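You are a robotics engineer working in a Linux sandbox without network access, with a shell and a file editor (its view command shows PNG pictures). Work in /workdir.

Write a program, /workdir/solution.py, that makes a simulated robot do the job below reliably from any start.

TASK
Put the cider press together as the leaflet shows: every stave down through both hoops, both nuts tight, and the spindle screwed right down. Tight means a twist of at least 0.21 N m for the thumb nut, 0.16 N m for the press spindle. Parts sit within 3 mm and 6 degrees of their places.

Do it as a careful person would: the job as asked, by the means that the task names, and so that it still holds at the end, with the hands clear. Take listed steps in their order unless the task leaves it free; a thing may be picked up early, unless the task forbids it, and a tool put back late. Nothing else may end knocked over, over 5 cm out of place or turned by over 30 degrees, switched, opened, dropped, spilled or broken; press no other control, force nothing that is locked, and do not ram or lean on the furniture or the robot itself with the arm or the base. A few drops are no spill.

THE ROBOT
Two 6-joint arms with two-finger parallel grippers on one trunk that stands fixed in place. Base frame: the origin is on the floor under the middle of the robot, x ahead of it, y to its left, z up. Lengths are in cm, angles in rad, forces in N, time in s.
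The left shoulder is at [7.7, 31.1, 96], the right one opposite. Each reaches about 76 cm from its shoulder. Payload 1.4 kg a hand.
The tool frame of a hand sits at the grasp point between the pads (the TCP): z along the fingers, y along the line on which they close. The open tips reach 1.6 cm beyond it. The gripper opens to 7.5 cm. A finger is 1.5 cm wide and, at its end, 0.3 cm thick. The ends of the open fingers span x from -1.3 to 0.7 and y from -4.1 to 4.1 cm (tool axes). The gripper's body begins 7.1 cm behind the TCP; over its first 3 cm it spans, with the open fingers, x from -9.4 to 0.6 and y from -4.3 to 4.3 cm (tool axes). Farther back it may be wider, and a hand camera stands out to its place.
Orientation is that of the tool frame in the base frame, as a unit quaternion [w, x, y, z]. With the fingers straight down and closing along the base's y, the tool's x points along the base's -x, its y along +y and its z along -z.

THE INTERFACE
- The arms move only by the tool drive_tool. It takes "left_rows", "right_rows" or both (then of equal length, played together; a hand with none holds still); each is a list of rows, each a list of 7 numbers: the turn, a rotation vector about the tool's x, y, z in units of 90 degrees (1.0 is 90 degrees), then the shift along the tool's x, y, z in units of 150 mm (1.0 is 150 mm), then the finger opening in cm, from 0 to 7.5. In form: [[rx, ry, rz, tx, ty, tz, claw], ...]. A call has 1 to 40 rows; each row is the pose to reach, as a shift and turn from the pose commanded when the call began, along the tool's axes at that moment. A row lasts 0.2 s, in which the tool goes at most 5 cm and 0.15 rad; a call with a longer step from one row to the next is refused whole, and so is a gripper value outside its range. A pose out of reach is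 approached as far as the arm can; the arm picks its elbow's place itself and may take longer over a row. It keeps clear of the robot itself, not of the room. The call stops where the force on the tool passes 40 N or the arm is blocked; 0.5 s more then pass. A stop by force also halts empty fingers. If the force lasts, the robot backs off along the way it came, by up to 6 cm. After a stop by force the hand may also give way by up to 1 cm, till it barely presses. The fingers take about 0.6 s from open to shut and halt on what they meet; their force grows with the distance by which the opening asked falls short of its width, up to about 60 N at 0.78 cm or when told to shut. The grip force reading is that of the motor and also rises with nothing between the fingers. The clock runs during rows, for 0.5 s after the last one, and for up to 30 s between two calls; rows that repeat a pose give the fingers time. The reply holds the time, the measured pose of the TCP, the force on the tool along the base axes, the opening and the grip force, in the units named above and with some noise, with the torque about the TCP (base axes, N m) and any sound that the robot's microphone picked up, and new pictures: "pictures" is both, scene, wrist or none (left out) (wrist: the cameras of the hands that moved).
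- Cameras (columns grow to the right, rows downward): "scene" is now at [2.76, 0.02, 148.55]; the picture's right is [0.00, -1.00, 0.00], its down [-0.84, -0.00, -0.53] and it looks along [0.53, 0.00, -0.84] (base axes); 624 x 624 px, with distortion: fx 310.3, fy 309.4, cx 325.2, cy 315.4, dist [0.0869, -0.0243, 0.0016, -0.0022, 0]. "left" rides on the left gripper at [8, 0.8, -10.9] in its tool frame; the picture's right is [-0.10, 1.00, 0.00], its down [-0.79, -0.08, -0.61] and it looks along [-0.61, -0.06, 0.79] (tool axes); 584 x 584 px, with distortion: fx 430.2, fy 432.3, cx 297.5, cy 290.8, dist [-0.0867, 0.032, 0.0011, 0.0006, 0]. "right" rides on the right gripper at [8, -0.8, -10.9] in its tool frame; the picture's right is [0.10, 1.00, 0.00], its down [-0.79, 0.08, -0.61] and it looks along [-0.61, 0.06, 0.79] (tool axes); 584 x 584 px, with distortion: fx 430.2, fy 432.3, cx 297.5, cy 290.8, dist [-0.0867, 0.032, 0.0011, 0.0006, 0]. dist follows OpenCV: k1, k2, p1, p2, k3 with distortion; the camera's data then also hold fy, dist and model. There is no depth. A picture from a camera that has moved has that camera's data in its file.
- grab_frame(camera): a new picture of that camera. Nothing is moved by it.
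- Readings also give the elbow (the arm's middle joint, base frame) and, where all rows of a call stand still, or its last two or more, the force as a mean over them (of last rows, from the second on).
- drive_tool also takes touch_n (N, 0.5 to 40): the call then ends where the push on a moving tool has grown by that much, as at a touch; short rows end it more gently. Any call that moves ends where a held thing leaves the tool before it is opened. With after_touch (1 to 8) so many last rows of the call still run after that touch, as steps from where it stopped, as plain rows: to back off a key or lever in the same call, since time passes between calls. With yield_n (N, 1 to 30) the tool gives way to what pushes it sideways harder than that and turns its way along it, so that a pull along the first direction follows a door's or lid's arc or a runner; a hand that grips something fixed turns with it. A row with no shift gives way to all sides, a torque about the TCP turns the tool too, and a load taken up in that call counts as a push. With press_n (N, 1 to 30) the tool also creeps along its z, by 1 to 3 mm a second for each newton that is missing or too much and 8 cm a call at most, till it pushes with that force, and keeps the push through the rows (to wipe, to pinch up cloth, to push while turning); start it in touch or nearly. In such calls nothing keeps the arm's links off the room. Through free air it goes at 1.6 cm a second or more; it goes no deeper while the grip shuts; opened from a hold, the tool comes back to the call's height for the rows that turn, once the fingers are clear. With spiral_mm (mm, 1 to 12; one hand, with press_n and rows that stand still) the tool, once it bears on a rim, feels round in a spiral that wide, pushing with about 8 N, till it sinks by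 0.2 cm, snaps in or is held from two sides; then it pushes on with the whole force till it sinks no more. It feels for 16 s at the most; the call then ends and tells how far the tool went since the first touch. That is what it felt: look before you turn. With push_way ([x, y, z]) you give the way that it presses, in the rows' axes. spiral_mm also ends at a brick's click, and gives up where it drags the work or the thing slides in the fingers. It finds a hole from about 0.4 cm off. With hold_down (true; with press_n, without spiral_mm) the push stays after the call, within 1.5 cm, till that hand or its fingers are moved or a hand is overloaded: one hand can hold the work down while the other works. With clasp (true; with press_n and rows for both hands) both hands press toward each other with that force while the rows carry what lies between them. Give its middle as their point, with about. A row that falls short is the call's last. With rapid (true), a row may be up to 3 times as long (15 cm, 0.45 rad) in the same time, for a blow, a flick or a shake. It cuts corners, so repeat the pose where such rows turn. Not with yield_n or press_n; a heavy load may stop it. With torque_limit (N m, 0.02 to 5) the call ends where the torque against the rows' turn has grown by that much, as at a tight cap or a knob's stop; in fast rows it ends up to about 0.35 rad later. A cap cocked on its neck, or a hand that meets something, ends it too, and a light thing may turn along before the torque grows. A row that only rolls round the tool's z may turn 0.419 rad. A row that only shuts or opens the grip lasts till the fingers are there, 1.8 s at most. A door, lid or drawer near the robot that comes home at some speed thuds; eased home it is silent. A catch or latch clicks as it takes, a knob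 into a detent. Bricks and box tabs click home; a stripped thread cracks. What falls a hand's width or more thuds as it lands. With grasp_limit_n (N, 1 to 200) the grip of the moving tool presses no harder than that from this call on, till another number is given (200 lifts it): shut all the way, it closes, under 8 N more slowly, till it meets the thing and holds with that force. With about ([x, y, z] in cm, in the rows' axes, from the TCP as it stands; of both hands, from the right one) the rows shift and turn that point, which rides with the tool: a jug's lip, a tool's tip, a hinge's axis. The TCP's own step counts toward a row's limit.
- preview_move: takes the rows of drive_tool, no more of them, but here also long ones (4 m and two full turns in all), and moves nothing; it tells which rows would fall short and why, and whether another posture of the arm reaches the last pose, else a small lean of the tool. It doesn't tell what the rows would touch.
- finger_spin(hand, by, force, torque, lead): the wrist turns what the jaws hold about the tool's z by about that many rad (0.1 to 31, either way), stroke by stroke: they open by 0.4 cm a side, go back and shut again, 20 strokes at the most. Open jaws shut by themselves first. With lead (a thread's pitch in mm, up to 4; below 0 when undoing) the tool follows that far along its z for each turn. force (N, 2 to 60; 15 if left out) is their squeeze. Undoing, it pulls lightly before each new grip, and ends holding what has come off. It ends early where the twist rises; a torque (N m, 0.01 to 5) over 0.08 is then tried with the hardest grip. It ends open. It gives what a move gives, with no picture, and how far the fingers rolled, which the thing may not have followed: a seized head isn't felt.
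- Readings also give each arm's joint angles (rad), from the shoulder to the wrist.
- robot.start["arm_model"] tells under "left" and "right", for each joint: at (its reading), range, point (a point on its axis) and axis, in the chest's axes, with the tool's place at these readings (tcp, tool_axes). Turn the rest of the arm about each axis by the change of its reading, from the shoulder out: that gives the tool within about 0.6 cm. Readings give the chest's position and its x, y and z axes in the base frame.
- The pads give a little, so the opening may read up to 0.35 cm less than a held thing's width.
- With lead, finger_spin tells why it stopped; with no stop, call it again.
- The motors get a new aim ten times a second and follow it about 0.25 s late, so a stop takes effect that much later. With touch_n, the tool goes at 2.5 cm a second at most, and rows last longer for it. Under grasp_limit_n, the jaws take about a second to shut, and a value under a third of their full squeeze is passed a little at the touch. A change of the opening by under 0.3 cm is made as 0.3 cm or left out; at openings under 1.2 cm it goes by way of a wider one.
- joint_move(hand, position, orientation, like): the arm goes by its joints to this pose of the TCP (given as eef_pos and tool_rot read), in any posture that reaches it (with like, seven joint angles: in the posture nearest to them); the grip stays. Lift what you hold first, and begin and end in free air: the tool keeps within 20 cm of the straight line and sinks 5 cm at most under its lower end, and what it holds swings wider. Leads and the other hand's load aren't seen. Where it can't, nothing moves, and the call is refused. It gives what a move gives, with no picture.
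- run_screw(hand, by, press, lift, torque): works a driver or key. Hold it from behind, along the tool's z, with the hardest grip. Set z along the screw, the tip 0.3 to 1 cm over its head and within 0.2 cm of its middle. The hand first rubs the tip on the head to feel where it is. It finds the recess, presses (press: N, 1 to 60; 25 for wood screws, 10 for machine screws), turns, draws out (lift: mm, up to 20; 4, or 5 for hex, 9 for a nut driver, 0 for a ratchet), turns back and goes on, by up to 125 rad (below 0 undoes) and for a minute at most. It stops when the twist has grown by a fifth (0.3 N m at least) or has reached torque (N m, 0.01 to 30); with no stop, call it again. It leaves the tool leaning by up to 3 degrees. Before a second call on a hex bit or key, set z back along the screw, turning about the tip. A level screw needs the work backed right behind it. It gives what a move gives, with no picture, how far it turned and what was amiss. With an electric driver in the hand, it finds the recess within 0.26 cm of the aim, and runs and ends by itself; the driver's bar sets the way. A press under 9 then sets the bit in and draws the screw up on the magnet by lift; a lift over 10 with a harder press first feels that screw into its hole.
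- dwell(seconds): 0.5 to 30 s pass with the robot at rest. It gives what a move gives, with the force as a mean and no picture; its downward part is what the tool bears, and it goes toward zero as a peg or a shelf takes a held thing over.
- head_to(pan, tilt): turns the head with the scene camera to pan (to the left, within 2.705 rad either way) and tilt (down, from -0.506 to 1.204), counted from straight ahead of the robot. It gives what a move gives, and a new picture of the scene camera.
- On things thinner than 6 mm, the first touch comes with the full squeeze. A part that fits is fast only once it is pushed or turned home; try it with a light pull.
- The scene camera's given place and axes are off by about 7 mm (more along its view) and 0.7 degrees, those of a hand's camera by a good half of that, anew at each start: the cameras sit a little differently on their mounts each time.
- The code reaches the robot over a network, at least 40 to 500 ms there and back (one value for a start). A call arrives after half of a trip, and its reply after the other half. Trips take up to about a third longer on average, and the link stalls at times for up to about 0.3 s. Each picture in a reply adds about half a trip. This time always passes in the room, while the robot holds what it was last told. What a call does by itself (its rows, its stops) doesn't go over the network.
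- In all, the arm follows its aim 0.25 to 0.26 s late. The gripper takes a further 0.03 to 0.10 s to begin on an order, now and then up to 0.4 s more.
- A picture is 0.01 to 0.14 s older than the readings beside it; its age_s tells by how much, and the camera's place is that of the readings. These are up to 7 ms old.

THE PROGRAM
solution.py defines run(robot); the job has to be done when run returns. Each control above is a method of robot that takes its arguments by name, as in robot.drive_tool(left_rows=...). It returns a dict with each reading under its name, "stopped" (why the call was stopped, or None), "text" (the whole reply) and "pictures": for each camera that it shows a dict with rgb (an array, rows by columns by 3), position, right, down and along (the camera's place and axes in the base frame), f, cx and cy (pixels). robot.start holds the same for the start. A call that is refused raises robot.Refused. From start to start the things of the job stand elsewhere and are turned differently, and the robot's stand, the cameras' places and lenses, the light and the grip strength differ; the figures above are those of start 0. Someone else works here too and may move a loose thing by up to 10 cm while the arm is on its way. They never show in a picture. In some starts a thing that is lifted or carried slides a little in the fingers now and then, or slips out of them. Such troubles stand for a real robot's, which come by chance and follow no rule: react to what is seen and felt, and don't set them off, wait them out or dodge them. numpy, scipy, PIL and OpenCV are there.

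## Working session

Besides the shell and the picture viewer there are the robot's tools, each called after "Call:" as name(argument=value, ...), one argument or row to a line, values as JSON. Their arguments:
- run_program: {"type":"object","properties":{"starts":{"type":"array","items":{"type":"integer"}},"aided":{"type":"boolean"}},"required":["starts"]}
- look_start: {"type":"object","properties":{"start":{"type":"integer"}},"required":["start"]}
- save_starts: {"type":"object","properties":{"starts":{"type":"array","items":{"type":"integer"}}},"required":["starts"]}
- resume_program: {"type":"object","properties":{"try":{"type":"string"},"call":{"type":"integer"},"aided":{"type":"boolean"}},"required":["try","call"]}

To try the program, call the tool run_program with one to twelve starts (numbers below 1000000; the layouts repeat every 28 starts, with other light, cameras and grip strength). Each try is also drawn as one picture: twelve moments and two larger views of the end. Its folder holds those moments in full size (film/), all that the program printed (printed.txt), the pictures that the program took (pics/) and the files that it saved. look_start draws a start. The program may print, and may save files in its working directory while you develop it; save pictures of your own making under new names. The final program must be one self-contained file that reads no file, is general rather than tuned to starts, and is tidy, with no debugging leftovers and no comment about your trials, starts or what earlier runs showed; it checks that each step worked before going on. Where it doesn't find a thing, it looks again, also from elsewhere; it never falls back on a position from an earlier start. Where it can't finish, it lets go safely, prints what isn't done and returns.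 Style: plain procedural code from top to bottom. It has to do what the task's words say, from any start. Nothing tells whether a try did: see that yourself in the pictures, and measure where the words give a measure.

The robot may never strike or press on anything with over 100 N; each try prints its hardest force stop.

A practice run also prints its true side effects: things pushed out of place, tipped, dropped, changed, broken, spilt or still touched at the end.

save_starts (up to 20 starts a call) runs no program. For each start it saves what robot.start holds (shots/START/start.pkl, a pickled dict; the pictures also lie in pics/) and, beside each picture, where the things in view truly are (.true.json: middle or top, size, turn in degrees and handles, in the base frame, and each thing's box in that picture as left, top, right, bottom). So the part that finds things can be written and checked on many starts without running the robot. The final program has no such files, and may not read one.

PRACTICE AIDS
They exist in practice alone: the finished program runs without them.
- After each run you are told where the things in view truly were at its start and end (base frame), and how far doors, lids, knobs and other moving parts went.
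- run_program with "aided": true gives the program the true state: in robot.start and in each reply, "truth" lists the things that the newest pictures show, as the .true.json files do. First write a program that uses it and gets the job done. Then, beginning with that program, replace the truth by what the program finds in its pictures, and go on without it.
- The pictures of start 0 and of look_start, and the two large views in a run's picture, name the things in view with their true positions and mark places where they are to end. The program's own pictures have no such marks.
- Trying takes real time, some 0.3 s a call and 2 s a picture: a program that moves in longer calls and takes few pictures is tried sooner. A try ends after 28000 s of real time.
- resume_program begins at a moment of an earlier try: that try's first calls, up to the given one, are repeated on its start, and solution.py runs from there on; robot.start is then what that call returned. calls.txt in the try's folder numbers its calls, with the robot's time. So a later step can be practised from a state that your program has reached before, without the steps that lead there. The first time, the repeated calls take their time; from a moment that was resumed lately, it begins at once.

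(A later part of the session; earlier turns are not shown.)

```bash
cd /workdir && cat p/01_geometry.py p/02_shapes.py p/03_edges.py
```

```text
"""Assembles the cider press with both arms.

Lengths are in cm, angles in rad, and a pose is a 4 x 4 matrix. Every part is known as a few convex solids. Their edges are
fitted to the pictures, and one Kalman filter keeps the parts' poses together with the errors of the arms and cameras.
"""
import cv2
import numpy as np
from scipy.sparse.csgraph import dijkstra
from scipy.spatial import ConvexHull
from scipy.spatial.transform import Rotation

HANDS = ('left', 'right')
OTHER = {'left': 'right', 'right': 'left'}
SIDE = {'left': 1, 'right': -1}
EX, EY, UP = np.eye(3)
TABLE = 74.
RANDOM = np.random.default_rng(0)
NOW = {}


# ---------------------------------------------------------------- geometry

def norm(v):
    return np.linalg.norm(v, axis=-1)


def unit(v):
    return v / (norm(v)[..., None] + 1e-12)


def rot(v):
    """Rotation matrices of rotation vectors."""
    v = np.asarray(v, float)
    half = norm(v)[..., None, None] / (2 * np.pi)
    K = np.cross(np.eye(3), v[..., None, :])
    return np.eye(3) + np.sinc(2 * half) * K + .5 * np.sinc(half) ** 2 * K @ K


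def turn(axis, angle):
    return rot(np.multiply.outer(angle, axis))


def rotvec(R):
    return Rotation.from_matrix(R).as_rotvec()


def pose(R=np.eye(3), p=np.zeros(3)):
    T = np.zeros(np.broadcast_shapes(R.shape[:-2], np.shape(p)[:-1]) + (4, 4))
    T[..., :3, :3], T[..., :3, 3], T[..., 3, 3] = R, p, 1
    return T


def inv(T):
    return np.linalg.inv(T)


def carried(T, points):
    """Points given in the frames T, in the outer frame."""
    return np.asarray(points, float) @ np.swapaxes(T[..., :3, :3], -1, -2) + T[..., None, :3, 3]


def shifted(T, by):
    return pose(T[..., :3, :3], T[..., :3, 3] + by)


def raised(T, by):
    return shifted(T, np.multiply.outer(by, UP))


def backed(T, by):
    return shifted(T, -by * T[..., :3, 2])


def swung(T, centre, angles):
    """T turned about the upright line through centre."""
    return pose(turn(UP, angles), centre) @ shifted(T, -centre)


def twisted(T, d):
    """T shifted by d[:3] and turned by d[3:] about its own origin, along the outer axes."""
    return pose(rot(d[..., 3:]) @ T[..., :3, :3], T[..., :3, 3] + d[..., :3])


def twist_to(A, B):
    return np.r_[B[:3, 3] - A[:3, 3], rotvec(B[:3, :3] @ A[:3, :3].T)]


def twist_at(origin, point):
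    """Turns a twist about origin into the same twist about point."""
    M = np.eye(6)
    M[:3, 3:] = np.cross(np.eye(3), origin - point)
    return M


def both(R):
    return np.kron(np.eye(2), R)


def heading(v):
    return np.arctan2(v[..., 1], v[..., 0])


def wrapped(a, period=2 * np.pi):
    return (a + period / 2) % period - period / 2


def leaning(towards, tilt):
    """Tool axes with the fingers leaning from straight down towards a heading; they close level."""
    return turn(UP, towards) @ turn(EY, -np.asarray(tilt)) @ np.diag([-1., 1, -1])


def grid(*ranges):
    return [a.ravel() for a in np.meshgrid(*ranges, indexing='ij')]


# ---------------------------------------------------------------- the arms

SHOULDER = {hand: np.array([6., 30. * SIDE[hand], 96.]) for hand in HANDS}
LINKS = np.array([26.4, 25.224, 7.4])
ELBOW_KINK = .2402
TCP = np.array([4.4, 0, 16.63])
LIMITS = np.array([[-2.58, 2.58], [-1.535, 2.059], [.42, 3.054], [-1.535, 1.535], [-1.25, 1.25], [-2.059, 2.059]])
TIPS = 1.57


def chain(hand, q):
    """For joint angles q: the places of shoulder, elbow and both wrist joints, the wrist link's axes, and the tool's pose."""
    lean = np.cumsum(q[..., 1:4], -1) - [0, ELBOW_KINK, 0]
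    base = turn(UP, q[..., 0])
    out = np.cumsum(np.insert(LINKS * np.sin(lean), 0, 2, -1), -1)
    high = np.cumsum(np.insert(LINKS * np.cos(lean), 0, 0, -1), -1)
    points = SHOULDER[hand] + out[..., None] * base[..., None, :, 0] + high[..., None] * UP
    wrist = base @ turn(EY, lean[..., 2])
    R = wrist @ turn(EX, q[..., 4]) @ turn(UP, q[..., 5])
    return points, wrist, pose(R, points[..., 3, :] + R @ TCP)


def forward(hand, q):
    return chain(hand, q)[2]


def inverse(hand, T):
    """Joint angles for tool poses; beyond reach the elbow's angle falls below its limit."""
    R = T[..., :3, :3]
    w = T[..., :3, 3] - R @ TCP - SHOULDER[hand]
    M = turn(UP, -heading(w)) @ R
    pitch = np.arctan2(M[..., 0, 2], M[..., 2, 2]) % (2 * np.pi)
    out, high = norm(w[..., :2]) - 2 - LINKS[2] * np.sin(pitch), w[..., 2] - LINKS[2] * np.cos(pitch)
    elbow = np.arccos(np.clip((out ** 2 + high ** 2 - LINKS[0] ** 2 - LINKS[1] ** 2) / (2 * LINKS[0] * LINKS[1]), -1, 1))
    upper = np.arctan2(out, high) - np.arctan2(LINKS[1] * np.sin(elbow), LINKS[0] + LINKS[1] * np.cos(elbow))
    elbow = elbow + ELBOW_KINK
    return np.stack([heading(w), upper, elbow, pitch - upper - elbow, -np.arcsin(np.clip(M[..., 1, 2], -1, 1)),
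                     np.arctan2(M[..., 1, 0], M[..., 1, 1])], -1)


def slack(q):
    """How far joint angles are from their limits."""
    return np.minimum(q - LIMITS[:, 0], LIMITS[:, 1] - q).min(-1)


def weight_torques(hand, q, load):
    """What the links and a load (kg) put on the four joints that bear them, in N m."""
    points, wrist, T = chain(hand, q)
    middles = (points[..., :-1, :] + points[..., 1:, :]) / 2
    centres = np.concatenate([middles, points[..., 3:, :] + 5 * T[..., None, :3, 2], T[..., None, :3, 3]], -2)
    masses = np.triu(np.tile([1.3, 1., .5, 1., load], (4, 1)))
    moments = masses @ centres - masses.sum(1)[:, None] * points
    return (np.cross(moments, -.0981 * UP) * np.swapaxes(wrist[..., [1, 1, 1, 0]], -1, -2)).sum(-1)


# ---------------------------------------------------------------- what the things look like

GREEN, RED, WOOD, BLACK, STEEL, BRASS, BROWN, HOLE, WHITE = range(9)
# brightness, red - green and blue - green of each paint, and how far its brightness can be trusted
PAINT = np.array([[150, -30, -35, .5], [110, 140, -5, .2], [150, 45, -45, .2], [45, 0, 0, 1], [170, 0, 0, 0],
                  [150, 30, -110, .2], [90, 35, -30, .5], [25, 5, -5, 1], [210, 0, 0, .5]], float)
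ROD, ROD_TOP, FLOOR, HOOP_TOP, SLOT = 8.5, 18., 3., 6.2, 5.
BEAM_TOP, BUSH_TOP, SHAFT, KNOB = 1.74, 2.3, 6.55, 2.32


def rect(x0, x1, y0, y1, z):
    return [[x0, y0, z], [x1, y0, z], [x1, y1, z], [x0, y1, z]]


def box(x0, x1, y0, y1, z0, z1):
    return rect(x0, x1, y0, y1, z0) + rect(x0, x1, y0, y1, z1)


def lathe(profile, x=0., y=0., n=20):
    k = 2 / (1 + np.cos(np.pi / n))
    return [[x + k * r * np.cos(a), y + k * r * np.sin(a), z] for r, z in profile for a in np.arange(n) * 2 * np.pi / n]


def tube(r, z0, z1, x=0., y=0., n=20):
    return lathe([(r, z0), (r, z1)], x, y, n)


def bore(r, z, x=0.):
    return tube(r, z - .01, z + .005, x, n=16)


def model(solids):
    """Joins convex solids [(points, paint)] into arrays of their corners, face planes and edges."""
    corners, planes, ends, normals, areas, count = [], [], [], [], [], 0
    for points, _ in solids:
        hull = ConvexHull(np.asarray(points, float))
        areas.append(hull.area)
        eq = hull.equations
        face = np.argmax(eq[:, :3] @ eq[:, :3].T > 1 - 1e-7, axis=1)
        edges = np.array([(tri[(k + 1) % 3], tri[(k + 2) % 3], face[i], face[j]) for i, tri in enumerate(hull.simplices)
                          for k, j in enumerate(hull.neighbors[i]) if j > i and face[i] != face[j]])
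        corners.append(hull.points)
        planes.append(eq[np.unique(face)])
        ends.append(edges[:, :2] + count)
        normals.append(eq[edges[:, 2:], :3])
        count += len(points)
    return dict(points=np.vstack(corners), npoints=np.array([len(c) for c in corners]), planes=np.vstack(planes),
                nplanes=np.array([len(p) for p in planes]), ends=np.vstack(ends), normals=np.vstack(normals),
                paint=np.array([paint for _, paint in solids]), corners=corners, areas=areas,
                middle=np.average([c.mean(0) for c in corners], 0, areas))


def pan_solids():
    red = [box(-11, 11, -8, 8, 2.4, FLOOR), box(-11, 11, 7.6, 8, FLOOR, 3.97), box(-1.5, 1.5, -10.8, -8, 2.4, FLOOR)]
    for s in (-1, 1):
        red += [box(s * 11, s * 10.6, -8, 8, FLOOR, 3.97), box(s * 11, s * 1.1, -8, -7.6, FLOOR, 3.97),
                box(s * 1.5, s * 1.1, -10.8, -8, FLOOR, 3.78)]
        red += [tube(.9, 0, 2.4, s * 9.26, y, 16) for y in (-6.25, 6.25)]
    rods = [lathe([(.39, FLOOR), (.39, ROD_TOP - .1), (.3, ROD_TOP)], x, 0, 16) for x in (-ROD, ROD)]
    return [(p, RED) for p in red] + [(p, STEEL) for p in rods]


def hoop_solids():
    k = np.tan(np.pi / 10)

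    def bar(near, far, z):
        return [[r, s * r * k, z] for r in (near, far) for s in (-1, 1)]

    def web(half, z):
        side = np.array([[4.23, half, z], [5.79, half, z]])
        return [*side, *(side * [1, -1, 1]) @ turn(UP, np.pi / 5).T, [5.79, 5.79 * k, z]]

    steel = []
    for low, top in ((0, 1.2), (5, HOOP_TOP)):
        sector = [bar(5.69, 6.02, low) + bar(5.69, 6.02, top - .1) + bar(5.79, 6.02, top),
                  bar(4.04, 4.33, low) + bar(4.04, 4.33, top - .1) + bar(4.04, 4.23, top),
                  web(1.23, low) + web(1.23, top - .1) + web(1.33, top)]
        steel += [np.array(p) @ turn(UP, i * np.pi / 5).T for i in range(10) for p in sector]
    steel += [np.array(box(5.83, 6.14, -.39, .39, 1.2, 5)) @ turn(UP, a).T for a in np.radians([54, 126, 234, 306])]
    steel += [box(s * 6.02, s * 9.8, -1.28, 1.28, 5.62, HOOP_TOP) for s in (-1, 1)]
    return [(p, STEEL) for p in steel] + [(bore(.49, HOOP_TOP, x), GREEN) for x in (-ROD, ROD)]


def finger_solids(s):
    cuts = [rect(back, front, 0, s * thick, z) for z, back, front, thick in
            ((TIPS, -.57, .58, .3), (-1.2, -2.7, .62, .75), (-4.2, -5.4, .65, 2.))]
    return [(cuts[0] + cuts[1], BLACK), (cuts[1] + cuts[2], BLACK)]


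def palm_solids(s):
    return [(box(-9.4, .8, -5.5, 5.5, -8.6, -5.9), BLACK), (tube(2.9, -19, -8.6, -4.4, n=10), BLACK),
            (box(-2, 8.2, -.7 + .5 * s, .7 + .5 * s, -12.9, -11.6), BLACK), (box(7.8, 10.4, .8 * s - 1.3, .8 * s + 1.3, -13.6, -11.4), BLACK)]


MODEL = {kind: model(solids) for kind, solids in dict(
    pan=pan_solids(),
    hoop=hoop_solids(),
    stave=[(box(-1.15, 1.15, -.6, .6, .2, 8.8) + box(-.95, .95, -.4, .4, 0, 9), WOOD)],
    rack=[(box(-12, 12, -4.8, 4.8, 0, 2.75), BROWN)],
    plunger=[(tube(3.9, 0, 1.5, n=32), WOOD), (tube(1.19, 1.5, 9.6), WOOD), (tube(1.19, 9.6, 10.5), STEEL)],
    sleeve=[(tube(.98, 0, 5.6), BLACK), (bore(.5, 5.6), HOLE), (bore(.5, .005), HOLE)],
    nut=[(lathe([(1.49, .6), (1.49, 1.52), (1.42, 1.6)], n=24), BRASS), (tube(1., 0, .6), BRASS), (bore(.46, 1.6), HOLE)],
    beam=[(box(-10, 10, -1.6, 1.6, 0, BEAM_TOP), RED), (tube(1.2, BEAM_TOP, BUSH_TOP), BRASS), (bore(.8, BUSH_TOP), HOLE),
          (bore(.49, BEAM_TOP, -ROD), HOLE), (bore(.49, BEAM_TOP, ROD), HOLE)],
    spindle=[(lathe([(.37, 0), (.47, .1), (.47, 2.3)], n=16), STEEL), (tube(.58, 2.3, SHAFT, n=16), STEEL),
             (tube(KNOB - .03, SHAFT + .03, SHAFT + 1.53, n=24), BLACK)],
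    block=[(box(-3, 3, -3, 3, 0, 3.3), BROWN), (bore(.66, 3.3), HOLE)],
    leaflet=[(np.array(box(0, .3, -20.8, 20.8, 0, 29.4)) @ turn(EY, .515).T, WHITE)],
    trunk=[(box(-8, 17.5, -44, 44, 70, 86), BLACK)] + [(tube(6.5, 86, 101, 6, y, 8), BLACK) for y in (-30, 30)],
    wrist=[(box(-9.5, -2.9, -3, 3, -3, 3), BLACK), (box(-6, 3.3, -3.3, 3.3, -10.7, -3), BLACK)],
    link=[(box(-3.6, 3.6, -3.4, 3.4, -2, 26), WHITE)]).items()}
FINGER = {s: model(finger_solids(s)) for s in (-1, 1)}
KNUCKLE = {s: model([(box(-7, .7, 0, s * 2.3, -6.8, -4.2), BLACK)]) for s in (-1, 1)}
PALM = {hand: model(palm_solids(SIDE[hand])) for hand in HANDS}
ROUND = ('plunger', 'sleeve', 'nut', 'spindle')
# How well a thing that is in its place fits its outline, compared with the others.
CRISP = dict(spindle=.55, hoop=.8, nut=.85, pan=1.15)
MASS = dict(hoop=.4, stave=.02, plunger=.1, sleeve=.03, beam=.3, nut=.06, spindle=.06)

# For keeping clear, a thing is a few upright prisms: x, y, bottom, top, half length, half width, corner radius, wall.
BULK = {kind: np.array([[*p, 0, 0][:7] + [p[7] if len(p) > 7 else 99] for p in prisms], float) for kind, prisms in dict(
    pan=[(0, 0, 0, FLOOR, 11, 8), (0, 0, FLOOR, 4, 11, 8, 0, .4), (0, -9.4, 2.4, 3.8, 1.5, 1.4),
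         (-ROD, 0, FLOOR, ROD_TOP, 0, 0, .4), (ROD, 0, FLOOR, ROD_TOP, 0, 0, .4)],
    hoop=[(0, 0, 0, HOOP_TOP, 0, 0, 6.15, 2.05), (-7.9, 0, 5.6, HOOP_TOP, 1.9, 1.3), (7.9, 0, 5.6, HOOP_TOP, 1.9, 1.3)],
    stave=[(0, 0, 0, 9, 1.15, .6)],
    rack=[(0, 0, 0, 2.75, 12, 4.8)],
    plunger=[(0, 0, 0, 1.5, 0, 0, 3.9), (0, 0, 1.5, 10.5, 0, 0, 1.2)],
    sleeve=[(0, 0, 0, 5.6, 0, 0, 1)],
    nut=[(0, 0, 0, 1.6, 0, 0, 1.5)],
    beam=[(0, 0, 0, BEAM_TOP - .2, 10, 1.6), (0, 0, 1, BUSH_TOP, 0, 0, 1.2)],
    spindle=[(0, 0, 0, SHAFT, 0, 0, .6), (0, 0, SHAFT, SHAFT + 1.56, 0, 0, KNOB)],
    block=[(0, 0, 0, 3.3, 3, 3)],
    leaflet=[(x, 0, 0, top, 2.5, 21) for x, top in ((2.5, 9), (7.5, 18), (12.5, 26))],
    press=[(0, 0, 0, 4, 11, 8), (0, 0, 4, 12, 0, 0, 6.2), (0, 0, 4, 18.4, 10, 1.6)],
    trunk=[(5, 0, 0, 87, 12.5, 44), (-2.5, 0, 0, 160, 0, 0, 4.5)]).items()}


def skin(prisms, step=1.5):
    """Points spread over the sides of prisms."""
    points = []
    for x, y, bottom, top, a, b, r, _ in prisms:
        if r:
            ring = r * turn(UP, np.linspace(0, 2 * np.pi, int(2 * np.pi * r / step) + 4, endpoint=False))[:, :2, 0]
        else:
            ring = np.transpose(grid(np.linspace(-a, a, int(2 * a / step) + 2), np.linspace(-b, b, int(2 * b / step) + 2)))
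            ring = ring[(np.abs(ring) == [a, b]).any(1)]
        points += [[x + u, y + v, z] for u, v in ring for z in np.linspace(bottom, top, int((top - bottom) / step / 1.5) + 2)]
    return np.array(points)


def hand_balls(hand):
    """Balls that fill a hand, in its tool frame: x, y, z, radius, and the side to which the opening moves them."""
    balls = []
    for z, back, r in ((1.42, -.6, .16), (.8, -1.15, .21), (0, -1.8, .28), (-.8, -2.4, .35), (-1.7, -3.15, .48),
                       (-2.7, -4.1, .7), (-3.8, -5.1, .95), (-5.2, -7.2, 1.15), (-6.2, -9.4, 1.15)):
        for x in np.linspace(back + r, .62 - r, int((.62 - back - 2 * r) / max(.9, 1.8 * r)) + 2):
            balls += [(x, s * r, z, r, s) for s in (-1, 1)]
    balls += [(x, y, -7.4, 1.45, 0) for x, y in zip(*grid(np.linspace(-8.1, -.5, 4), np.linspace(-3.8, 3.8, 4)))]
    balls += [(-4.4, 0, z, 3.2, 0) for z in (-10.5, -13.5, -16.6)]
    balls += [(x, .5 * SIDE[hand], -12.2, 1., 0) for x in np.arange(-1, 7.5, 1.3)]
    return np.array(balls + [(8.9, .8 * SIDE[hand], -12.2, 2., 0)])


SKIN = {kind: skin(prisms) for kind, prisms in BULK.items() if kind != 'trunk'}
BALLS = {hand: hand_balls(hand) for hand in HANDS}


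# ---------------------------------------------------------------- fitting solids to the edges in pictures

def camera(name, picture):
    rgb = picture['rgb'].astype(np.float32)
    planes = np.dstack([rgb.mean(2), rgb[..., 0] - rgb[..., 1], rgb[..., 2] - rgb[..., 1]])
    u, _, v = np.linalg.svd(np.array([picture['right'], picture['down'], picture['along']]).T)
    return dict(name=name, rgb=rgb, planes=cv2.GaussianBlur(planes, (0, 0), .7), size=np.array(rgb.shape[1::-1]),
                f=np.array([picture['f'], picture.get('fy', picture['f'])]), c=np.array([picture['cx'], picture['cy']]),
                dist=picture.get('dist', np.zeros(5)), given=pose(u @ v, picture['position']))


def to_pixel(cam, xy):
    k1, k2, p1, p2, k3 = cam['dist']
    x, y = xy[..., 0], xy[..., 1]
    r = np.minimum(x * x + y * y, 3)
    g = 1 + r * (k1 + r * (k2 + r * k3))
    bent = [x * g + 2 * p1 * x * y + p2 * (r + 2 * x * x), y * g + p1 * (r + 2 * y * y) + 2 * p2 * x * y]
    return np.stack(bent, -1) * cam['f'] + cam['c']


def flat(T, points):
    """Points as seen by an ideal camera of focal length 1 at T."""
    P = (points - T[:3, 3]) @ T[:3, :3]
    return P[..., :2] / np.maximum(P[..., 2:], 1e-3)


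def stage(T, bodies):
    """All solids of the bodies [(model, pose)] in the frame of a camera at T."""
    points, planes, owner = [], [], []
    for k, (m, B) in enumerate(bodies):
        D = inv(T) @ B
        n = m['planes'][:, :3] @ D[:3, :3].T
        points.append(carried(D, m['points']))
        planes.append(np.c_[n, m['planes'][:, 3] - n @ D[:3, 3]])
        owner += [k] * len(m['paint'])
    npoints, nplanes, paint = (np.concatenate([m[key] for m, _ in bodies]) for key in ('npoints', 'nplanes', 'paint'))
    P, at = np.vstack(points), np.cumsum(npoints) - npoints
    xy = P[:, :2] / np.maximum(P[:, 2:], 1e-2)
    low, high = np.minimum.reduceat(xy, at), np.maximum.reduceat(xy, at)
    low[np.maximum.reduceat(P[:, 2], at) < .5] = 1e9
    return dict(points=points, planes=np.vstack(planes), nplanes=nplanes, first=np.cumsum(nplanes) - nplanes,
                low=low, high=high, paint=paint, owner=np.array(owner))


def cast(st, xy):
    """Depth, solid (-1: none) and face normal that the rays through xy meet first."""
    depth, which, normal = np.full(len(xy), 1e4), np.full(len(xy), -1), np.zeros((len(xy), 3))
    x, y = xy[:, :1], xy[:, 1:]
    ray, solid = np.nonzero((x > st['low'][:, 0]) & (x < st['high'][:, 0]) & (y > st['low'][:, 1]) & (y < st['high'][:, 1]))
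    if len(ray):
        n = st['nplanes'][solid]
        at = np.cumsum(n) - n
        index = np.arange(n.sum()) + np.repeat(st['first'][solid] - at, n)
        way, plane = xy[np.repeat(ray, n)], st['planes'][index]
        slope = plane[:, 0] * way[:, 0] + plane[:, 1] * way[:, 1] + plane[:, 2]
        t = -plane[:, 3] / np.where(slope == 0, 1e-12, slope)
        entries = np.where(slope < 0, t, -1e9)
        enter, leave = np.maximum.reduceat(entries, at), np.minimum.reduceat(np.where(slope < 0, 1e9, t), at)
        face = np.maximum.reduceat(np.where(entries == np.repeat(enter, n), index, 0), at)
        hit = np.flatnonzero((enter < leave) & (enter > .5))
        hit = hit[np.argsort(-enter[hit])]
        depth[ray[hit]], which[ray[hit]], normal[ray[hit]] = enter[hit], solid[hit], st['planes'][face[hit], :3]
    return depth, which, normal


def outline(cam, T, bodies, count, gap):
    """Points, gap pixels apart, on the visible edges of the first count bodies."""
    st, f, found = stage(T, bodies), cam['f'][0], []
    for k, (m, B) in enumerate(bodies[:count]):
        A, E = st['points'][k][m['ends'].T]
        front = np.einsum('ekj,ej->ek', m['normals'], (inv(B) @ T)[:3, 3] - m['points'][m['ends'][:, 0]]) > 0
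        sharp = np.einsum('ej,ej->e', m['normals'][:, 0], m['normals'][:, 1]) < .85
        e = np.flatnonzero(((front[:, 0] != front[:, 1]) | (front[:, 0] & sharp)) & (A[:, 2] > 2) & (E[:, 2] > 2))
        n = np.minimum(norm(A[e, :2] / A[e, 2:] - E[e, :2] / E[e, 2:]) * f / gap + (e * .618) % 1, 150).astype(int)
        along = (np.arange(n.sum()) - np.repeat(np.cumsum(n) - n, n) + .5) / np.repeat(n, n)
        e = np.repeat(e, n)
        found.append((A[e] + along[:, None] * (E[e] - A[e]), E[e] - A[e], np.full(len(e), k)))
    P, way, body = (np.concatenate(a) for a in zip(*found))
    uv = to_pixel(cam, P[:, :2] / P[:, 2:])
    P, way, body, uv = (a[((uv > 4) & (uv < cam['size'] - 5)).all(1)] for a in (P, way, body, uv))
    xy = P[:, :2] / P[:, 2:]
    tangent = unit(way[:, :2] - xy * way[:, 2:])
    n = tangent[:, ::-1] * [-1, 1]
    depth, which, normal = (np.array(np.split(a, 2)) for a in cast(st, np.vstack([xy - n * .9 / f, xy + n * .9 / f])))
    paint = np.where(which >= 0, st['paint'][which], GREEN)
    tol = .12 + P[:, 2] * 4 / f
    own = (which >= 0) & (st['owner'][which] == body) & (depth < P[:, 2] + 4 * tol)
    shows = ((normal[0] * normal[1]).sum(1) < .88) | (np.abs(depth[0] - depth[1]) > 2.5 * tol) | (paint[0] != paint[1])
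    keep = (depth.min(0) > P[:, 2] - tol) & own.any(0) & shows
    gain = norm(to_pixel(cam, xy + n / f) - uv) * f / P[:, 2]
    out = dict(point=carried(T, P), uv=uv, n=unit(to_pixel(cam, xy + tangent / f) - uv)[:, ::-1] * [-1, 1], body=body,
               paint=paint.T, slope=np.c_[n, -(n * xy).sum(1)] * gain[:, None] @ T[:3, :3].T)
    return {key: value[keep] for key, value in out.items()}


def edge_peaks(cam, edge, reach):
    """Across each outline point, pixel by pixel: how much like the expected edge a peak there is, and its exact offset."""
    t = np.arange(-reach - 2, reach + 3.)
    across = edge['uv'][:, None] + t[:, None] * edge['n'][:, None]
    aside = edge['n'][:, None, ::-1] * [1, -1]
    taps = [cv2.remap(cam['planes'], (across + k * aside).astype(np.float32), None, cv2.INTER_LINEAR,
                      borderMode=cv2.BORDER_REPLICATE) for k in (-1.5, 0, 1.5)]
    line, weight = sum(taps) / 3, np.array([1, 1.3, .8], np.float32)
    step = (line[:, 2:] - line[:, :-2]) / 2 * weight
    size, lengthwise = norm(step), norm((taps[2] - taps[0])[:, 1:-1] / 3 * weight)
    a, b = PAINT[edge['paint'].T]
    most, least = np.maximum(a[:, 3], b[:, 3]), np.minimum(a[:, 3], b[:, 3])
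    trust = np.c_[np.minimum(most, 2 * least + .2 * (most == 1)), np.ones((len(a), 2))]
    want, step = (b - a)[:, :3] * trust * weight, step * trust[:, None]
    agree = np.einsum('itk,ik->it', step, unit(want)) / np.sqrt(norm(step) ** 2 + 1)
    sure = np.clip(norm(want) / 80, 0, 1)[:, None]
    strength = size / (cv2.blur(line[..., 0], (9, 1))[:, 1:-1] + 60) * 210
    score = strength / (strength + 7) * np.clip(1 - sure * (.9 - agree), 0, 1)
    score = score * size ** 2 / (size ** 2 + 4 * lengthwise ** 2 + 1e-6)
    left, mid, right = size[:, :-2], size[:, 1:-1], size[:, 2:]
    peak = (mid > left) & (mid >= right) & (strength[:, 1:-1] > 1.8)
    offset = t[2:-2] + np.where(peak, .5 * (left - right) / np.minimum(left - 2 * mid + right, -1e-6), 0)
    return np.where(peak, score[:, 1:-1], 0), offset


def pull_table(score, offset, sigma):
    """For each whole-pixel offset: where the best peak within about sigma is, and its worth."""
    k, n = int(np.ceil(2.5 * sigma)), score.shape[1]
    t = np.arange(n) - (n - 1) / 2
    best, worth, target = np.zeros(score.shape), np.zeros(score.shape), np.tile(t, (len(score), 1))
    score, offset = (np.pad(a, ((0, 0), (k, k))) for a in (score, offset))
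    for j in range(2 * k + 1):
        s, o = score[:, j:j + n], offset[:, j:j + n]
        value = s * np.exp(-.5 * ((o - t) / sigma) ** 2)
        better = value > best
        best, worth, target = np.where(better, value, best), np.where(better, s, worth), np.where(better, o, target)
    return target, worth


def pulls(table, shift, sigma):
    """How far and how strongly the picture pulls at outline points that have been shifted."""
    target, worth = table
    n = target.shape[1]
    i = np.clip(np.rint(shift + (n - 1) / 2).astype(int), 0, n - 1) + np.arange(len(target)) * n
    rest = target.ravel()[i] - shift
    return rest, worth.ravel()[i] * np.exp(-.5 * (rest / sigma) ** 2)


def lever(edge, about):
    return np.c_[edge['slope'], np.cross(edge['point'] - about, edge['slope'])]


def match(cams, bodies, rest, L, least=0.):
    """Moves cameras and bodies till the bodies' edges fit the pictures.

    Their twists (cameras first) are L @ u, for u of unit variance; rest(cam, T) gives all else that may hide them.
    Returns u, what the pictures tell about u, and for each body its number of outline points and their mean worth.
    Bodies whose worth stays below least have no say in the result.
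    """
    u, spread, count = np.zeros(L.shape[1]), 1., len(bodies)
    for sweep in range(4):
        d = (L @ u).reshape(-1, 6)
        placed = [(m, twisted(T, d[len(cams) + k])) for k, (m, T) in enumerate(bodies)]
        origins, edges, rows = np.array([T[:3, 3] for _, T in placed]), [], []
        for i, cam in enumerate(cams):
            T = twisted(cam['T'], d[i])
            edge = outline(cam, T, placed + rest(cam, T), count, cam['f'][0] / (60 if sweep == 0 else 90))
            J = np.zeros((len(edge['uv']), len(d), 6))
            J[:, i] = -lever(edge, T[:3, 3])
            J[np.arange(len(J)), len(cams) + edge['body']] = lever(edge, origins[edge['body']])
            edges.append(edge)
            rows.append(J.reshape(-1, d.size) @ L)
        J, body = np.vstack(rows), np.concatenate([edge['body'] for edge in edges])
        if len(J) < 6:
            return u, np.zeros((len(u), len(u))), np.zeros(count), np.zeros(count)
        wide = spread * max(np.percentile(norm(J[body == k]), 80) for k in np.unique(body))
        search = sweep < 2 and wide > 1
        reach = int(np.clip(2.5 * wide + 4, 5, 70)) if search else 5
        peaks = [edge_peaks(cam, edge, reach) for cam, edge in zip(cams, edges) if len(edge['uv'])]
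        score, offset = (np.vstack(a) for a in zip(*peaks))
        tries = int(np.clip(12 * wide, 30, 200)) if search else 0
        U = np.vstack([0 * u, RANDOM.normal(size=(tries, len(u))) * spread * RANDOM.uniform(.3, 1.2, (tries, 1))])
        for sigma in [s for s in (8, 4) if search and s < 1.2 * wide] + [2] * (sweep < 3) + [1]:
            table, noise = pull_table(score, offset, sigma), (2. * sigma) ** 2
            if len(U) > 1:
                gain = np.linalg.inv(.4 * J.T @ J / noise + np.eye(len(u)))
                for _ in range(6):
                    r, w = pulls(table, U @ J.T, sigma)
                    U = U + ((w * r) @ J / noise - u - U) @ gain
                worth = pulls(table, U @ J.T, sigma)[1].sum(1) / 4 - norm(u + U) ** 2 / 2
                U = U[np.argsort(-worth)[:max(len(U) // 2, 8) if sigma > 1 else 1]]
            for _ in range(5 * (len(U) == 1)):
                r, w = pulls(table, J @ U[0], sigma)
                U = U + np.linalg.solve((J.T * w) @ J / noise + np.eye(len(u)), J.T @ (w * r) / noise - u - U[0])
        u, spread = u + U[0], min(1., max(.2, 3 / max(wide, 1e-6)))
    r, w = pulls(table, J @ U[0], 1)
    trace_match(cams, edges, w, J @ U[0])
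    points = np.bincount(body, minlength=count)
    worth = np.bincount(body, w, count) / np.maximum(points, 1)
    weighted = J.T * w * (worth >= least)[body] / 4
    return u + np.linalg.solve(weighted @ J + np.eye(len(u)), weighted @ r - u), weighted @ J, points, worth
```

```bash
cd /workdir && cat p/04_belief.py p/05_moves.py
```

```text
# ---------------------------------------------------------------- what is believed about arms, cameras and things

# An arm's errors: of its base, its joints' zeros, their give under weight, the load, the tool, and a rest that wanders.
BASE, ZEROS, GIVE, LOAD, TOOL, WANDER = np.split(np.arange(29), [6, 12, 16, 17, 23])
AT = {'left': np.arange(29), 'right': 29 + np.arange(29), 'scene': 58 + np.arange(6)}
STATE = np.zeros(64)
COV = np.zeros((64 + 6 * 24,) * 2)
THINGS = []
PIVOT = pose(p=[45, 0, 80])
WANDERS = np.repeat([.06, .002], 3)
MOUNT = {hand: pose(turn(EY, -.6595) @ turn(UP, np.pi / 2), [8, .8 * SIDE[hand], -11]) for hand in HANDS}
for _hand in HANDS:
    MOUNT[_hand][:3, :3] = turn(UP, .0977 * SIDE[_hand]) @ MOUNT[_hand][:3, :3]


def spread(shift, angle, lift=None, lean=None):
    """Covariance of a twist; lift and lean, where given, hold for the height and for turns about level axes."""
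    lift, lean = shift if lift is None else lift, angle if lean is None else lean
    return np.diag([shift, shift, lift, lean, lean, angle]) ** 2


def begin(robot):
    NOW.update(robot=robot, command={}, opening={}, calm={}, reading={}, walls=[], ghosts=[], table=None, green=False, tint={})
    THINGS.clear()
    COV[:], STATE[:] = 0, 0
    bases = np.r_[AT['left'][BASE], AT['right'][BASE]]
    COV[np.ix_(bases, bases)] = np.kron(np.ones((2, 2)), spread(.6, .009))
    COV[np.ix_(AT['scene'], AT['scene'])] = spread(.7, .012)
    for hand in HANDS:
        STATE[AT[hand][GIVE]] = .001, .0095, .0145, .0145
        COV[AT[hand], AT[hand]] += np.r_[[.25] * 3, [.004] * 3, [.015] * 3, .045, .045, .06, .002, .004, .007, .01, 0,
                                         [.08] * 3, [.004] * 3, WANDERS] ** 2
    take_readings(robot.start)
    for hand in HANDS:
        NOW['command'][hand], NOW['opening'][hand], NOW['calm'][hand] = NOW['reading'][hand], 7.5, 0


def take_readings(reply):
    NOW['reply'] = reply
    for hand in HANDS:
        T = pose(Rotation.from_quat(np.roll(reply[hand + '_tool_rot'], -1)).as_matrix(), reply[hand + '_eef_pos'])
        way = twist_to(NOW['reading'].get(hand, T), T)
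        fade(hand, np.exp(-norm(way[:3]) / 12 - norm(way[3:]) / .8))
        NOW['reading'][hand] = T


def fade(hand, share):
    """Keeps only a share of what is known about an arm's wandering error."""
    at = AT[hand][WANDER]
    STATE[at] *= share
    COV[at] *= share
    COV[:, at] *= share
    COV[at, at] += (1 - share ** 2) * WANDERS ** 2


def width(hand):
    return NOW['reply'][hand + '_gripper_width']


def droop(hand, q, x):
    return x[ZEROS] + np.insert(x[GIVE] * weight_torques(hand, q, x[LOAD][0]), [0, 4], 0, -1)


def tool(hand, x=None):
    """Where the tool truly is."""
    x = STATE[AT[hand]] if x is None else x
    q = inverse(hand, NOW['reading'][hand])
    T = twisted(PIVOT, x[BASE]) @ inv(PIVOT) @ forward(hand, q + droop(hand, q, x)) @ twisted(np.eye(4), x[TOOL])
    return twisted(T, x[WANDER])


def angles_for(hand, T):
    """The joint readings at which the tool truly is at T."""
    x = STATE[AT[hand]]
    bare = inverse(hand, PIVOT @ inv(twisted(PIVOT, x[BASE])) @ twisted(T, -x[WANDER]) @ inv(twisted(np.eye(4), x[TOOL])))
    return bare - droop(hand, bare - droop(hand, bare, x), x)


def ease(hand, T):
    return slack(angles_for(hand, T))


def tool_slopes(hand, point):
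    """How the twist, about point, of what rides on a tool depends on the state."""
    x, H = STATE[AT[hand]], np.zeros((6, len(COV)))
    T = tool(hand)
    H[:, AT[hand]] = twist_at(T[:3, 3], point) @ np.transpose([twist_to(T, tool(hand, x + e)) for e in 1e-4 * np.eye(len(x))]) / 1e-4
    return H


def new_thing(kind, T=np.eye(4), on=None):
    THINGS.append(dict(kind=kind, at=len(STATE) + 6 * len(THINGS) + np.arange(6), T=T, on=on, hand=None, seat=None,
                       lost=True, was=None, checked=False, tries=0))
    return THINGS[-1]


def settle_thing(thing, T, cov, on=None, hand=None):
    """Believes a thing to be at T, forgetting all else about it. One that is on another shares that one's errors;
    for one in a hand, T is in the tool's frame."""
    at = thing['at']
    COV[at], COV[:, at] = 0, 0
    if on:
        M = twist_at(on['T'][:3, 3], T[:3, 3])
        COV[at] = M @ COV[on['at']]
        COV[:, at] = COV[:, on['at']] @ M.T
    thing.update(T=T, on=on, hand=hand, lost=False)
    M = twist_at(pivot(thing), T[:3, 3])
    COV[np.ix_(at, at)] += M @ cov @ M.T


def pivot(thing):
    """The point about which a thing is likely to turn: the grip if it is held, else its middle."""
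    return UP if thing['hand'] else carried(thing['T'], [MODEL[thing['kind']]['middle']])[0]


def of_kind(kind):
    return [thing for thing in THINGS if thing['kind'] == kind]


def with_riders(thing):
    return [thing] + [rider for other in THINGS if other['on'] is thing for rider in with_riders(other)]


def base_of(thing):
    return base_of(thing['on']) if thing['on'] else thing


def press():
    return with_riders(of_kind('pan')[0])


def held(hand):
    return next((thing for thing in THINGS if thing['hand'] == hand), None)


def where(thing):
    return tool(thing['hand']) @ thing['T'] if thing['hand'] else thing['T']


def doubt(thing, cov):
    """Allows for a thing having moved, together with all that is on it."""
    M = np.zeros((len(COV), 6))
    for other in with_riders(thing):
        M[other['at']] = twist_at(pivot(thing), other['T'][:3, 3])
    COV[:] += M @ cov @ M.T


def thing_slopes(thing):
    hand = thing['hand']
    H = tool_slopes(hand, where(thing)[:3, 3]) if hand else np.zeros((6, len(COV)))
    H[:, thing['at']] = both(tool(hand)[:3, :3]) if hand else np.eye(6)
    if thing['kind'] in ROUND:
        axis = where(thing)[:3, 2]
        H[3:] -= np.outer(axis, axis) @ H[3:]
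    return H


def camera_pose(cam):
    if cam['name'] == 'scene':
        return cam['given'] @ twisted(np.eye(4), STATE[AT['scene']])
    return tool(cam['name']) @ MOUNT[cam['name']]


def camera_slopes(cam):
    if cam['name'] != 'scene':
        return tool_slopes(cam['name'], cam['T'][:3, 3])
    H = np.zeros((6, len(COV)))
    H[:, AT['scene']] = both(cam['T'][:3, :3])
    return H


def snap(name):
    cam = camera(name, NOW['robot'].grab_frame(camera=name)['pictures'][name])
    cam['T'] = camera_pose(cam)
    return cam


def hand_bodies(hand, T):
    jaws = {s: T @ pose(p=s * EY * width(hand) / 2) for s in (-1, 1)}
    return [(part[s], jaws[s]) for part in (FINGER, KNUCKLE) for s in (-1, 1)] + [(PALM[hand], T)]


def arm_bodies(hand):
    T = tool(hand)
    points, wrist, _ = chain(hand, inverse(hand, T))
    ways = unit(np.diff(points[:3], axis=0))
    links = [pose(np.c_[np.cross(wrist[:, 1], way), wrist[:, 1], way], start) for start, way in zip(points, ways)]
    return hand_bodies(hand, T) + [(MODEL['wrist'], pose(wrist, points[3]))] + [(MODEL['link'], link) for link in links]


def bodies_of(things):
    return [(MODEL[thing['kind']], where(thing)) for thing in things]


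def others_than(group):
    return [thing for thing in THINGS if not thing['lost'] and not any(thing is member for member in group)]


def lose(thing):
    for other in with_riders(thing):
        other['lost'] = True
    thing.update(was=(thing['T'], thing['on']), on=None, seat=None)


def lost_things():
    return [thing for thing in THINGS if thing['lost'] and not thing['on']]


def set_load(hand, mass):
    at = AT[hand][LOAD]
    COV[at], COV[:, at] = 0, 0
    STATE[at], COV[at, at] = mass, (mass / 2) ** 2


def check_loads():
    """Breaks off the work if a part has slipped out of a hand; that part is then lost somewhere below it."""
    for hand in HANDS:
        thing = held(hand)
        if thing and NOW['opening'][hand] == 0 and width(hand) < thing['across'] - .6:
            low = carried(where(thing), SKIN[thing['kind']])[:, 2].min()
            settle_thing(thing, raised(where(thing), TABLE - low), spread(1., .1))
            lose(thing)
            set_load(hand, 0.)
            trace('SLIPPED', thing['kind'], thing['T'][:3, 3], low - TABLE, width(hand))
            raise InterruptedError('the ' + thing['kind'] + ' has slipped out')


def fits(things, least):
    """Tells whether some things, taken together, fitted the pictures in which they were last looked for."""
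    points = [thing['points'] for thing in things]
    return sum(points) >= 10 and np.average([thing['worth'] for thing in things], weights=points) >= least


def see(cams, teams, company=()):
    """Fits teams [(things, least worth)], and some company, to fresh pictures, and believes the result if each team fits.

    Each thing's 'points' and 'worth' then tell how much of its outline showed and how well that fitted.
    """
    group = list({id(thing): thing for things, _ in [*teams, (company, 0)] for thing in things}.values())
    for cam in cams:
        cam['T'] = camera_pose(cam)
    H = np.vstack([camera_slopes(cam) for cam in cams] + [thing_slopes(thing) for thing in group])
    blur = np.tile([.015, .015, .015, .0008, .0008, .0008], len(cams) + len(group))
    values, vectors = np.linalg.eigh(H @ COV @ H.T + np.diag(blur ** 2))
    still, arms = bodies_of(others_than(group)), {hand: arm_bodies(hand) for hand in HANDS}

    def rest(cam, T):
        if cam['name'] == 'scene':
            return still + arms['left'] + arms['right']
        return still + arms[OTHER[cam['name']]] + hand_bodies(cam['name'], T @ inv(MOUNT[cam['name']]))[:5]

    crisp = np.array([CRISP.get(thing['kind'], 1) for thing in group])
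    u, told, points, worth = match(cams, bodies_of(group), rest, vectors * np.sqrt(values), .26 * crisp)
    worth /= crisp
    for thing, n, w in zip(group, points, worth):
        thing.update(points=n, worth=w)
    trace_see(cams, group, points, worth, u)
    if not all(fits(*team) for team in teams):
        return False
    K = COV @ H.T @ (vectors / np.sqrt(values))
    change = K @ u
    COV[:] -= K @ (np.eye(len(u)) - np.linalg.inv(np.eye(len(u)) + told)) @ K.T
    COV[:] = (COV + COV.T) / 2
    STATE[:] += change[:len(STATE)]
    for thing in THINGS:
        thing['T'] = twisted(thing['T'], change[thing['at']])
    trace_belief(group)
    return True


def fit_mount(cams, start):
    """Finds how a hand's camera sits on its mount, from the open fingers in its pictures."""
    hand = cams[0]['name']
    bodies = hand_bodies(hand, np.eye(4))
    L = np.vstack([np.sqrt(spread(.35, .004))] * len(cams) + [np.zeros((12, 6))])
    u = match([dict(cam, T=start) for cam in cams], bodies[:2], lambda cam, T: bodies[2:], L)[0]
    MOUNT[hand] = twisted(start, L[:6] @ u)


# ---------------------------------------------------------------- keeping clear

def standing(skip=()):
    """All that stands about, as [(prisms, pose)].

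    A lost thing may be anywhere near its last place, and ghosts are what a plan has to leave room for.
    """
    things = [(BULK[thing['kind']], thing['T']) for thing in others_than(skip) if not thing['hand']]
    for thing in THINGS:
        if thing['lost'] and thing['was'] and not thing['on']:
            corners = carried(thing['T'], MODEL[thing['kind']]['points']) - pivot(thing)
            things.append((np.array([[0, 0, -30, corners[:, 2].max(), 0, 0, norm(corners[:, :2]).max() + 5, 99]]), pose(p=pivot(thing))))
    return things + NOW['walls'] + NOW['ghosts'] + [(BULK['trunk'], np.eye(4))]


def obstacles(skip=()):
    return prism_set(standing(skip))


def prism_set(placed):
    prisms = np.vstack([p for p, _ in placed])
    frames = np.array([T @ pose(p=[x, y, (bottom + top) / 2]) for p, T in placed for x, y, bottom, top in p[:, :4]])
    half = np.c_[prisms[:, 4:6] + prisms[:, 6:7], (prisms[:, 3] - prisms[:, 2]) / 2]
    return dict(prisms=prisms, frames=frames, half=half, extent=(np.abs(frames[:, :3, :3]) @ half[..., None])[..., 0])


def gaps(points, radii, room, far=3.):
    """The gap between balls and the nearest prism of room, counted up to far."""
    P, r = points.reshape(-1, 3), np.broadcast_to(radii, points.shape[:-1]).ravel()
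    gap = np.full(len(P), far)
    for prism, frame, half, extent in zip(room['prisms'], room['frames'], room['half'], room['extent']):
        near = np.flatnonzero(P[:, 2] - r < frame[2, 3] + extent[2] + far)
        near = near[(np.abs(P[near, :2] - frame[:2, 3]) < extent[:2] + far + r[near, None]).all(1)]
        if len(near):
            local = np.abs((P[near] - frame[:3, 3]) @ frame[:3, :3])
            out = local[:, :2] - prism[4:6]
            side = norm(np.maximum(out, 0)) + np.minimum(out.max(1), 0) - prism[6]
            out = np.c_[np.maximum(side, -side - prism[7]), local[:, 2] - half[2]]
            gap[near] = np.minimum(gap[near], norm(np.maximum(out, 0)) + np.minimum(out.max(1), 0) - r[near])
    return gap.reshape(points.shape[:-1])


def arm_balls(hand, T, opening):
    """Balls that fill hand, wrist and forearm with the tool at the poses T."""
    balls = BALLS[hand]
    points, wrist, _ = chain(hand, inverse(hand, T))
    own = balls[:, :3] + np.multiply.outer(opening, balls[:, 4:] * EY / 2)
    joint = carried(pose(wrist, points[..., 3, :]), [[-6.3, 0, 0], [-3.5, 0, -6], [0, 0, -7.4]])
    forearm = points[..., 2:3, :] + (points[..., 1:2, :] - points[..., 2:3, :]) * np.linspace(.2, 1, 5)[:, None]
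    return np.concatenate([carried(T, own), joint, forearm], -2), np.r_[balls[:, 3], 4, 3.3, 4, [4.2] * 5]


def clearance(hand, T, opening, room, cargo=None, partner=None):
    """The least gap that the arm, and points that it carries, keep with the tool at the poses T."""
    points, radii = arm_balls(hand, T, opening)
    if cargo is not None:
        points, radii = np.concatenate([points, carried(T, cargo)], -2), np.r_[radii, np.zeros(len(cargo))]
    gap = np.minimum(gaps(points, radii, room), points[..., 2] - radii - TABLE).min(-1)
    if partner is not None:
        theirs, sizes = partner
        coarse = (radii > .9) | (np.arange(len(radii)) % 4 == 0)
        points, radii = points[..., coarse, :], radii[coarse]
        apart = norm(points)[..., None] ** 2 + norm(theirs) ** 2 - 2 * points @ theirs.T
        gap = np.minimum(gap, (np.sqrt(np.maximum(apart, 0)) - radii[:, None] - sizes).min((-1, -2)) - 2)
    return gap


def cargo_of(hand):
    thing = held(hand)
    return carried(thing['T'], SKIN[thing['kind']]) if thing else None


def as_partner(hand, poses=None):
    """Balls that fill an arm where it is, or at each of some poses."""
    poses = tool(hand)[None] if poses is None else poses
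    points, radii = arm_balls(hand, poses, width(hand))
    coarse = (radii > .9) | (np.arange(len(radii)) % 4 == 0)
    points, radii = points[:, coarse].reshape(-1, 3), np.tile(radii[coarse], len(poses))
    if held(hand):
        cargo = carried(poses, cargo_of(hand)).reshape(-1, 3)
        points, radii = np.vstack([points, cargo]), np.r_[radii, np.zeros(len(cargo))]
    return points, radii


def route(hand, goal, opening):
    """Tool poses between which the arm gets to goal by its joints without touching anything, or None."""
    start, room, cargo, partner = tool(hand), obstacles(), cargo_of(hand), as_partner(OTHER[hand])
    ends = np.array([start, goal])
    near_ends = np.minimum(clearance(hand, ends, opening, room, cargo, partner), 1.5) - .15
    vias = [raised(backed(T, back), up) for T in ends for back, up in ((0, 3), (0, 7), (0, 12), (0, 17), (5, 0), (5, 5), (10, 4), (7, 11))]
    middle = inverse(hand, ends)[:, 0]
    for count in (12, 60):
        towards = RANDOM.uniform(middle.min() - .3, middle.max() + .3, count)
        places = SHOULDER[hand] + turn(UP, towards)[:, :, 0] * RANDOM.uniform(26, 56, (count, 1)) + UP * RANDOM.uniform(2, 20, (count, 1))
        extra = pose(leaning(towards + RANDOM.normal(0, .5, count), RANDOM.uniform(.5, 1.3, count)), places)
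        nodes = np.concatenate([np.array(vias), extra])
        nodes = nodes[ease(hand, nodes) > .03]
        nodes = np.concatenate([ends, nodes[clearance(hand, nodes, opening, room, cargo, partner) > 1.5]])
        q = inverse(hand, nodes)
        cost = norm((q[:, None] - q) * [45, 35, 30, 22, 22, 22]) + 4
        free = set()
        while True:
            before = dijkstra(cost, indices=0, return_predecessors=True)[1]
            if before[1] < 0:
                break
            path = [1]
            while path[0]:
                path.insert(0, before[path[0]])
            for a, b in zip(path, path[1:]):
                if (a, b) not in free:
                    T = forward(hand, np.linspace(q[a], q[b], int(cost[a, b] / 1.5)))
                    away = norm(T[:, None, :3, 3] - ends[:, :3, 3])
                    if (clearance(hand, T, opening, room, cargo, partner) < np.minimum((near_ends + .2 * away).min(1), 1.5)).any():
                        cost[a, b] = cost[b, a] = 0
                        break
                    free.add((a, b))
            else:
                return nodes[path]
    return None


# ---------------------------------------------------------------- moving

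def paced(at, step, angle=.13):
    """Poses at(0..1), a row apart, that start and end gently."""
    for n in range(1, 400):
        speed = np.minimum(np.minimum(np.arange(n), np.arange(n)[::-1]) + 1, 3)
        T = at(np.r_[0, np.cumsum(speed) / speed.sum()])
        turns = norm(rotvec(T[1:, :3, :3] @ np.swapaxes(T[:-1, :3, :3], 1, 2)))
        if norm(np.diff(T[:, :3, 3], axis=0)).max() <= step and turns.max() <= angle:
            return list(T[1:])


def straight(A, B, step=1.5):
    return paced(lambda s: twisted(A, np.outer(s, twist_to(A, B))), step)


def rows_for(hand, commands, opening):
    D = inv(NOW['command'][hand]) @ commands
    return np.c_[rotvec(D[:, :3, :3]) / (np.pi / 2), D[:, :3, 3] / 15, np.full(len(D), opening)].tolist()


def play(commands, free=True, **options):
    """Plays commanded poses {hand: poses}. Returns why the robot stopped on the way, if it did."""
    for k in range(0, max(len(T) for T in commands.values()), 40):
        rows = {hand + '_rows': rows_for(hand, T[k:k + 40], NOW['opening'][hand]) for hand, T in commands.items()}
        reply = NOW['robot'].drive_tool(**rows, **options)
        take_readings(reply)
        stopped = reply['stopped'] or next((key for key in reply if 'out of reach' in key), None)
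        for hand, T in commands.items():
            last = T[k:k + 40][-1]
            NOW['calm'][hand] = 0 if stopped else NOW['calm'][hand] + free
            trust = 1 if stopped else free * max(1 / (NOW['calm'][hand] + 1), .12)
            NOW['command'][hand] = twisted(last, trust * twist_to(last, NOW['reading'][hand]))
        trace_play(commands, reply, stopped, options)
        check_loads()
        if stopped:
            return stopped
    return None


def commands_for(hand, poses, angle=.147):
    """The commands that truly bring the tool to poses; they leave the present command in small steps."""
    T = np.concatenate([NOW['command'][hand][None], forward(hand, angles_for(hand, np.array(poses)))])
    return np.array([row for A, B in zip(T, T[1:]) for row in paced(lambda s: twisted(A, np.outer(s, twist_to(A, B))), 4.8, angle)])


def aimed(hand):
    """Where the tool would truly be if it were just where it was told to go."""
    return tool(hand) @ inv(NOW['reading'][hand]) @ NOW['command'][hand]


def glide(hand, goal, step=1.5, **options):
    """Moves the tool in a straight line."""
    return play({hand: commands_for(hand, straight(aimed(hand), goal, step) + [goal])}, **options)


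def set_jaws(hand, opening, **options):
    NOW['opening'][hand] = opening
    return play({hand: np.array([NOW['command'][hand]] * 2)}, free=False, **options)


def withdraw(hand):
    """Takes the fingers away from what is between or beside them."""
    start, room = aimed(hand), obstacles()
    ways = np.array([backed(start, 4.5), raised(backed(start, 2.5), 2.5), raised(start, 4.5), backed(start, 3.)])
    steps = np.array([twisted(start, np.outer([.2, .4, .7, 1], twist_to(start, T))) for T in ways])
    gap = clearance(hand, steps, width(hand), room, partner=as_partner(OTHER[hand]))
    worth = np.minimum(gap.min(1), .25) * 4 + .2 * np.minimum(gap[:, -1], 1.5) + 200 * np.minimum(ease(hand, steps).min(1) - .02, 0)
    glide(hand, ways[worth.argmax()], 1.)


def park_poses(hand):
    towards, out, high = grid(SIDE[hand] * np.array([.95, .6, .2, -.3]), [30, 25], [6, 12])
    return pose(leaning(towards, .45), SHOULDER[hand] + turn(UP, towards)[:, :, 0] * out[:, None] + UP * high[:, None])


def make_way(hand, partner):
    """Parks an arm if it is near balls that the other one is going to fill."""
    room, opening = obstacles(), width(hand)
    if clearance(hand, tool(hand), opening, room, partner=partner) >= min(clearance(hand, tool(hand), opening, room), 1.5):
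        return
    poses = park_poses(hand)
    poses = poses[(ease(hand, poses) > .05) & (clearance(hand, poses, opening, room, partner=partner) > 1.5)]
    if not any(travel(hand, T, ask=False) for T in poses):
        raise RuntimeError('the arms are in each other\'s way')


def travel(hand, goal, opening=None, then=(), ask=True):
    """Takes the tool to goal round all obstacles, with room for the poses that it will then take. Tells whether it got there."""
    opening = NOW['opening'][hand] if opening is None else opening
    widest = width(hand) if held(hand) else max(opening, width(hand))
    if ease(hand, goal) < 0:
        return False
    if not held(hand) and clearance(hand, tool(hand), widest, obstacles()) < .3:
        withdraw(hand)
    if ask:
        make_way(OTHER[hand], as_partner(hand, np.array([goal, *then])))
    path = route(hand, goal, widest)
    if path is None and ask and travel(OTHER[hand], park_poses(OTHER[hand])[0], ask=False):
        path = route(hand, goal, widest)
    if path is None:
        return False
    q = inverse(hand, path)
    poses = [T for a, b in zip(q, q[1:]) for T in paced(lambda s: forward(hand, a + np.outer(s, b - a)), 3.5 if held(hand) else 4.4)]
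    NOW['opening'][hand] = opening
    return not play({hand: commands_for(hand, poses + [goal])})


def park():
    """Takes both hands up and aside."""
    for hand in HANDS:
        poses = park_poses(hand)
        if norm(twist_to(poses[0], tool(hand))) > 1:
            any(travel(hand, T, None if held(hand) else 7.5, ask=False) for T in poses)
```

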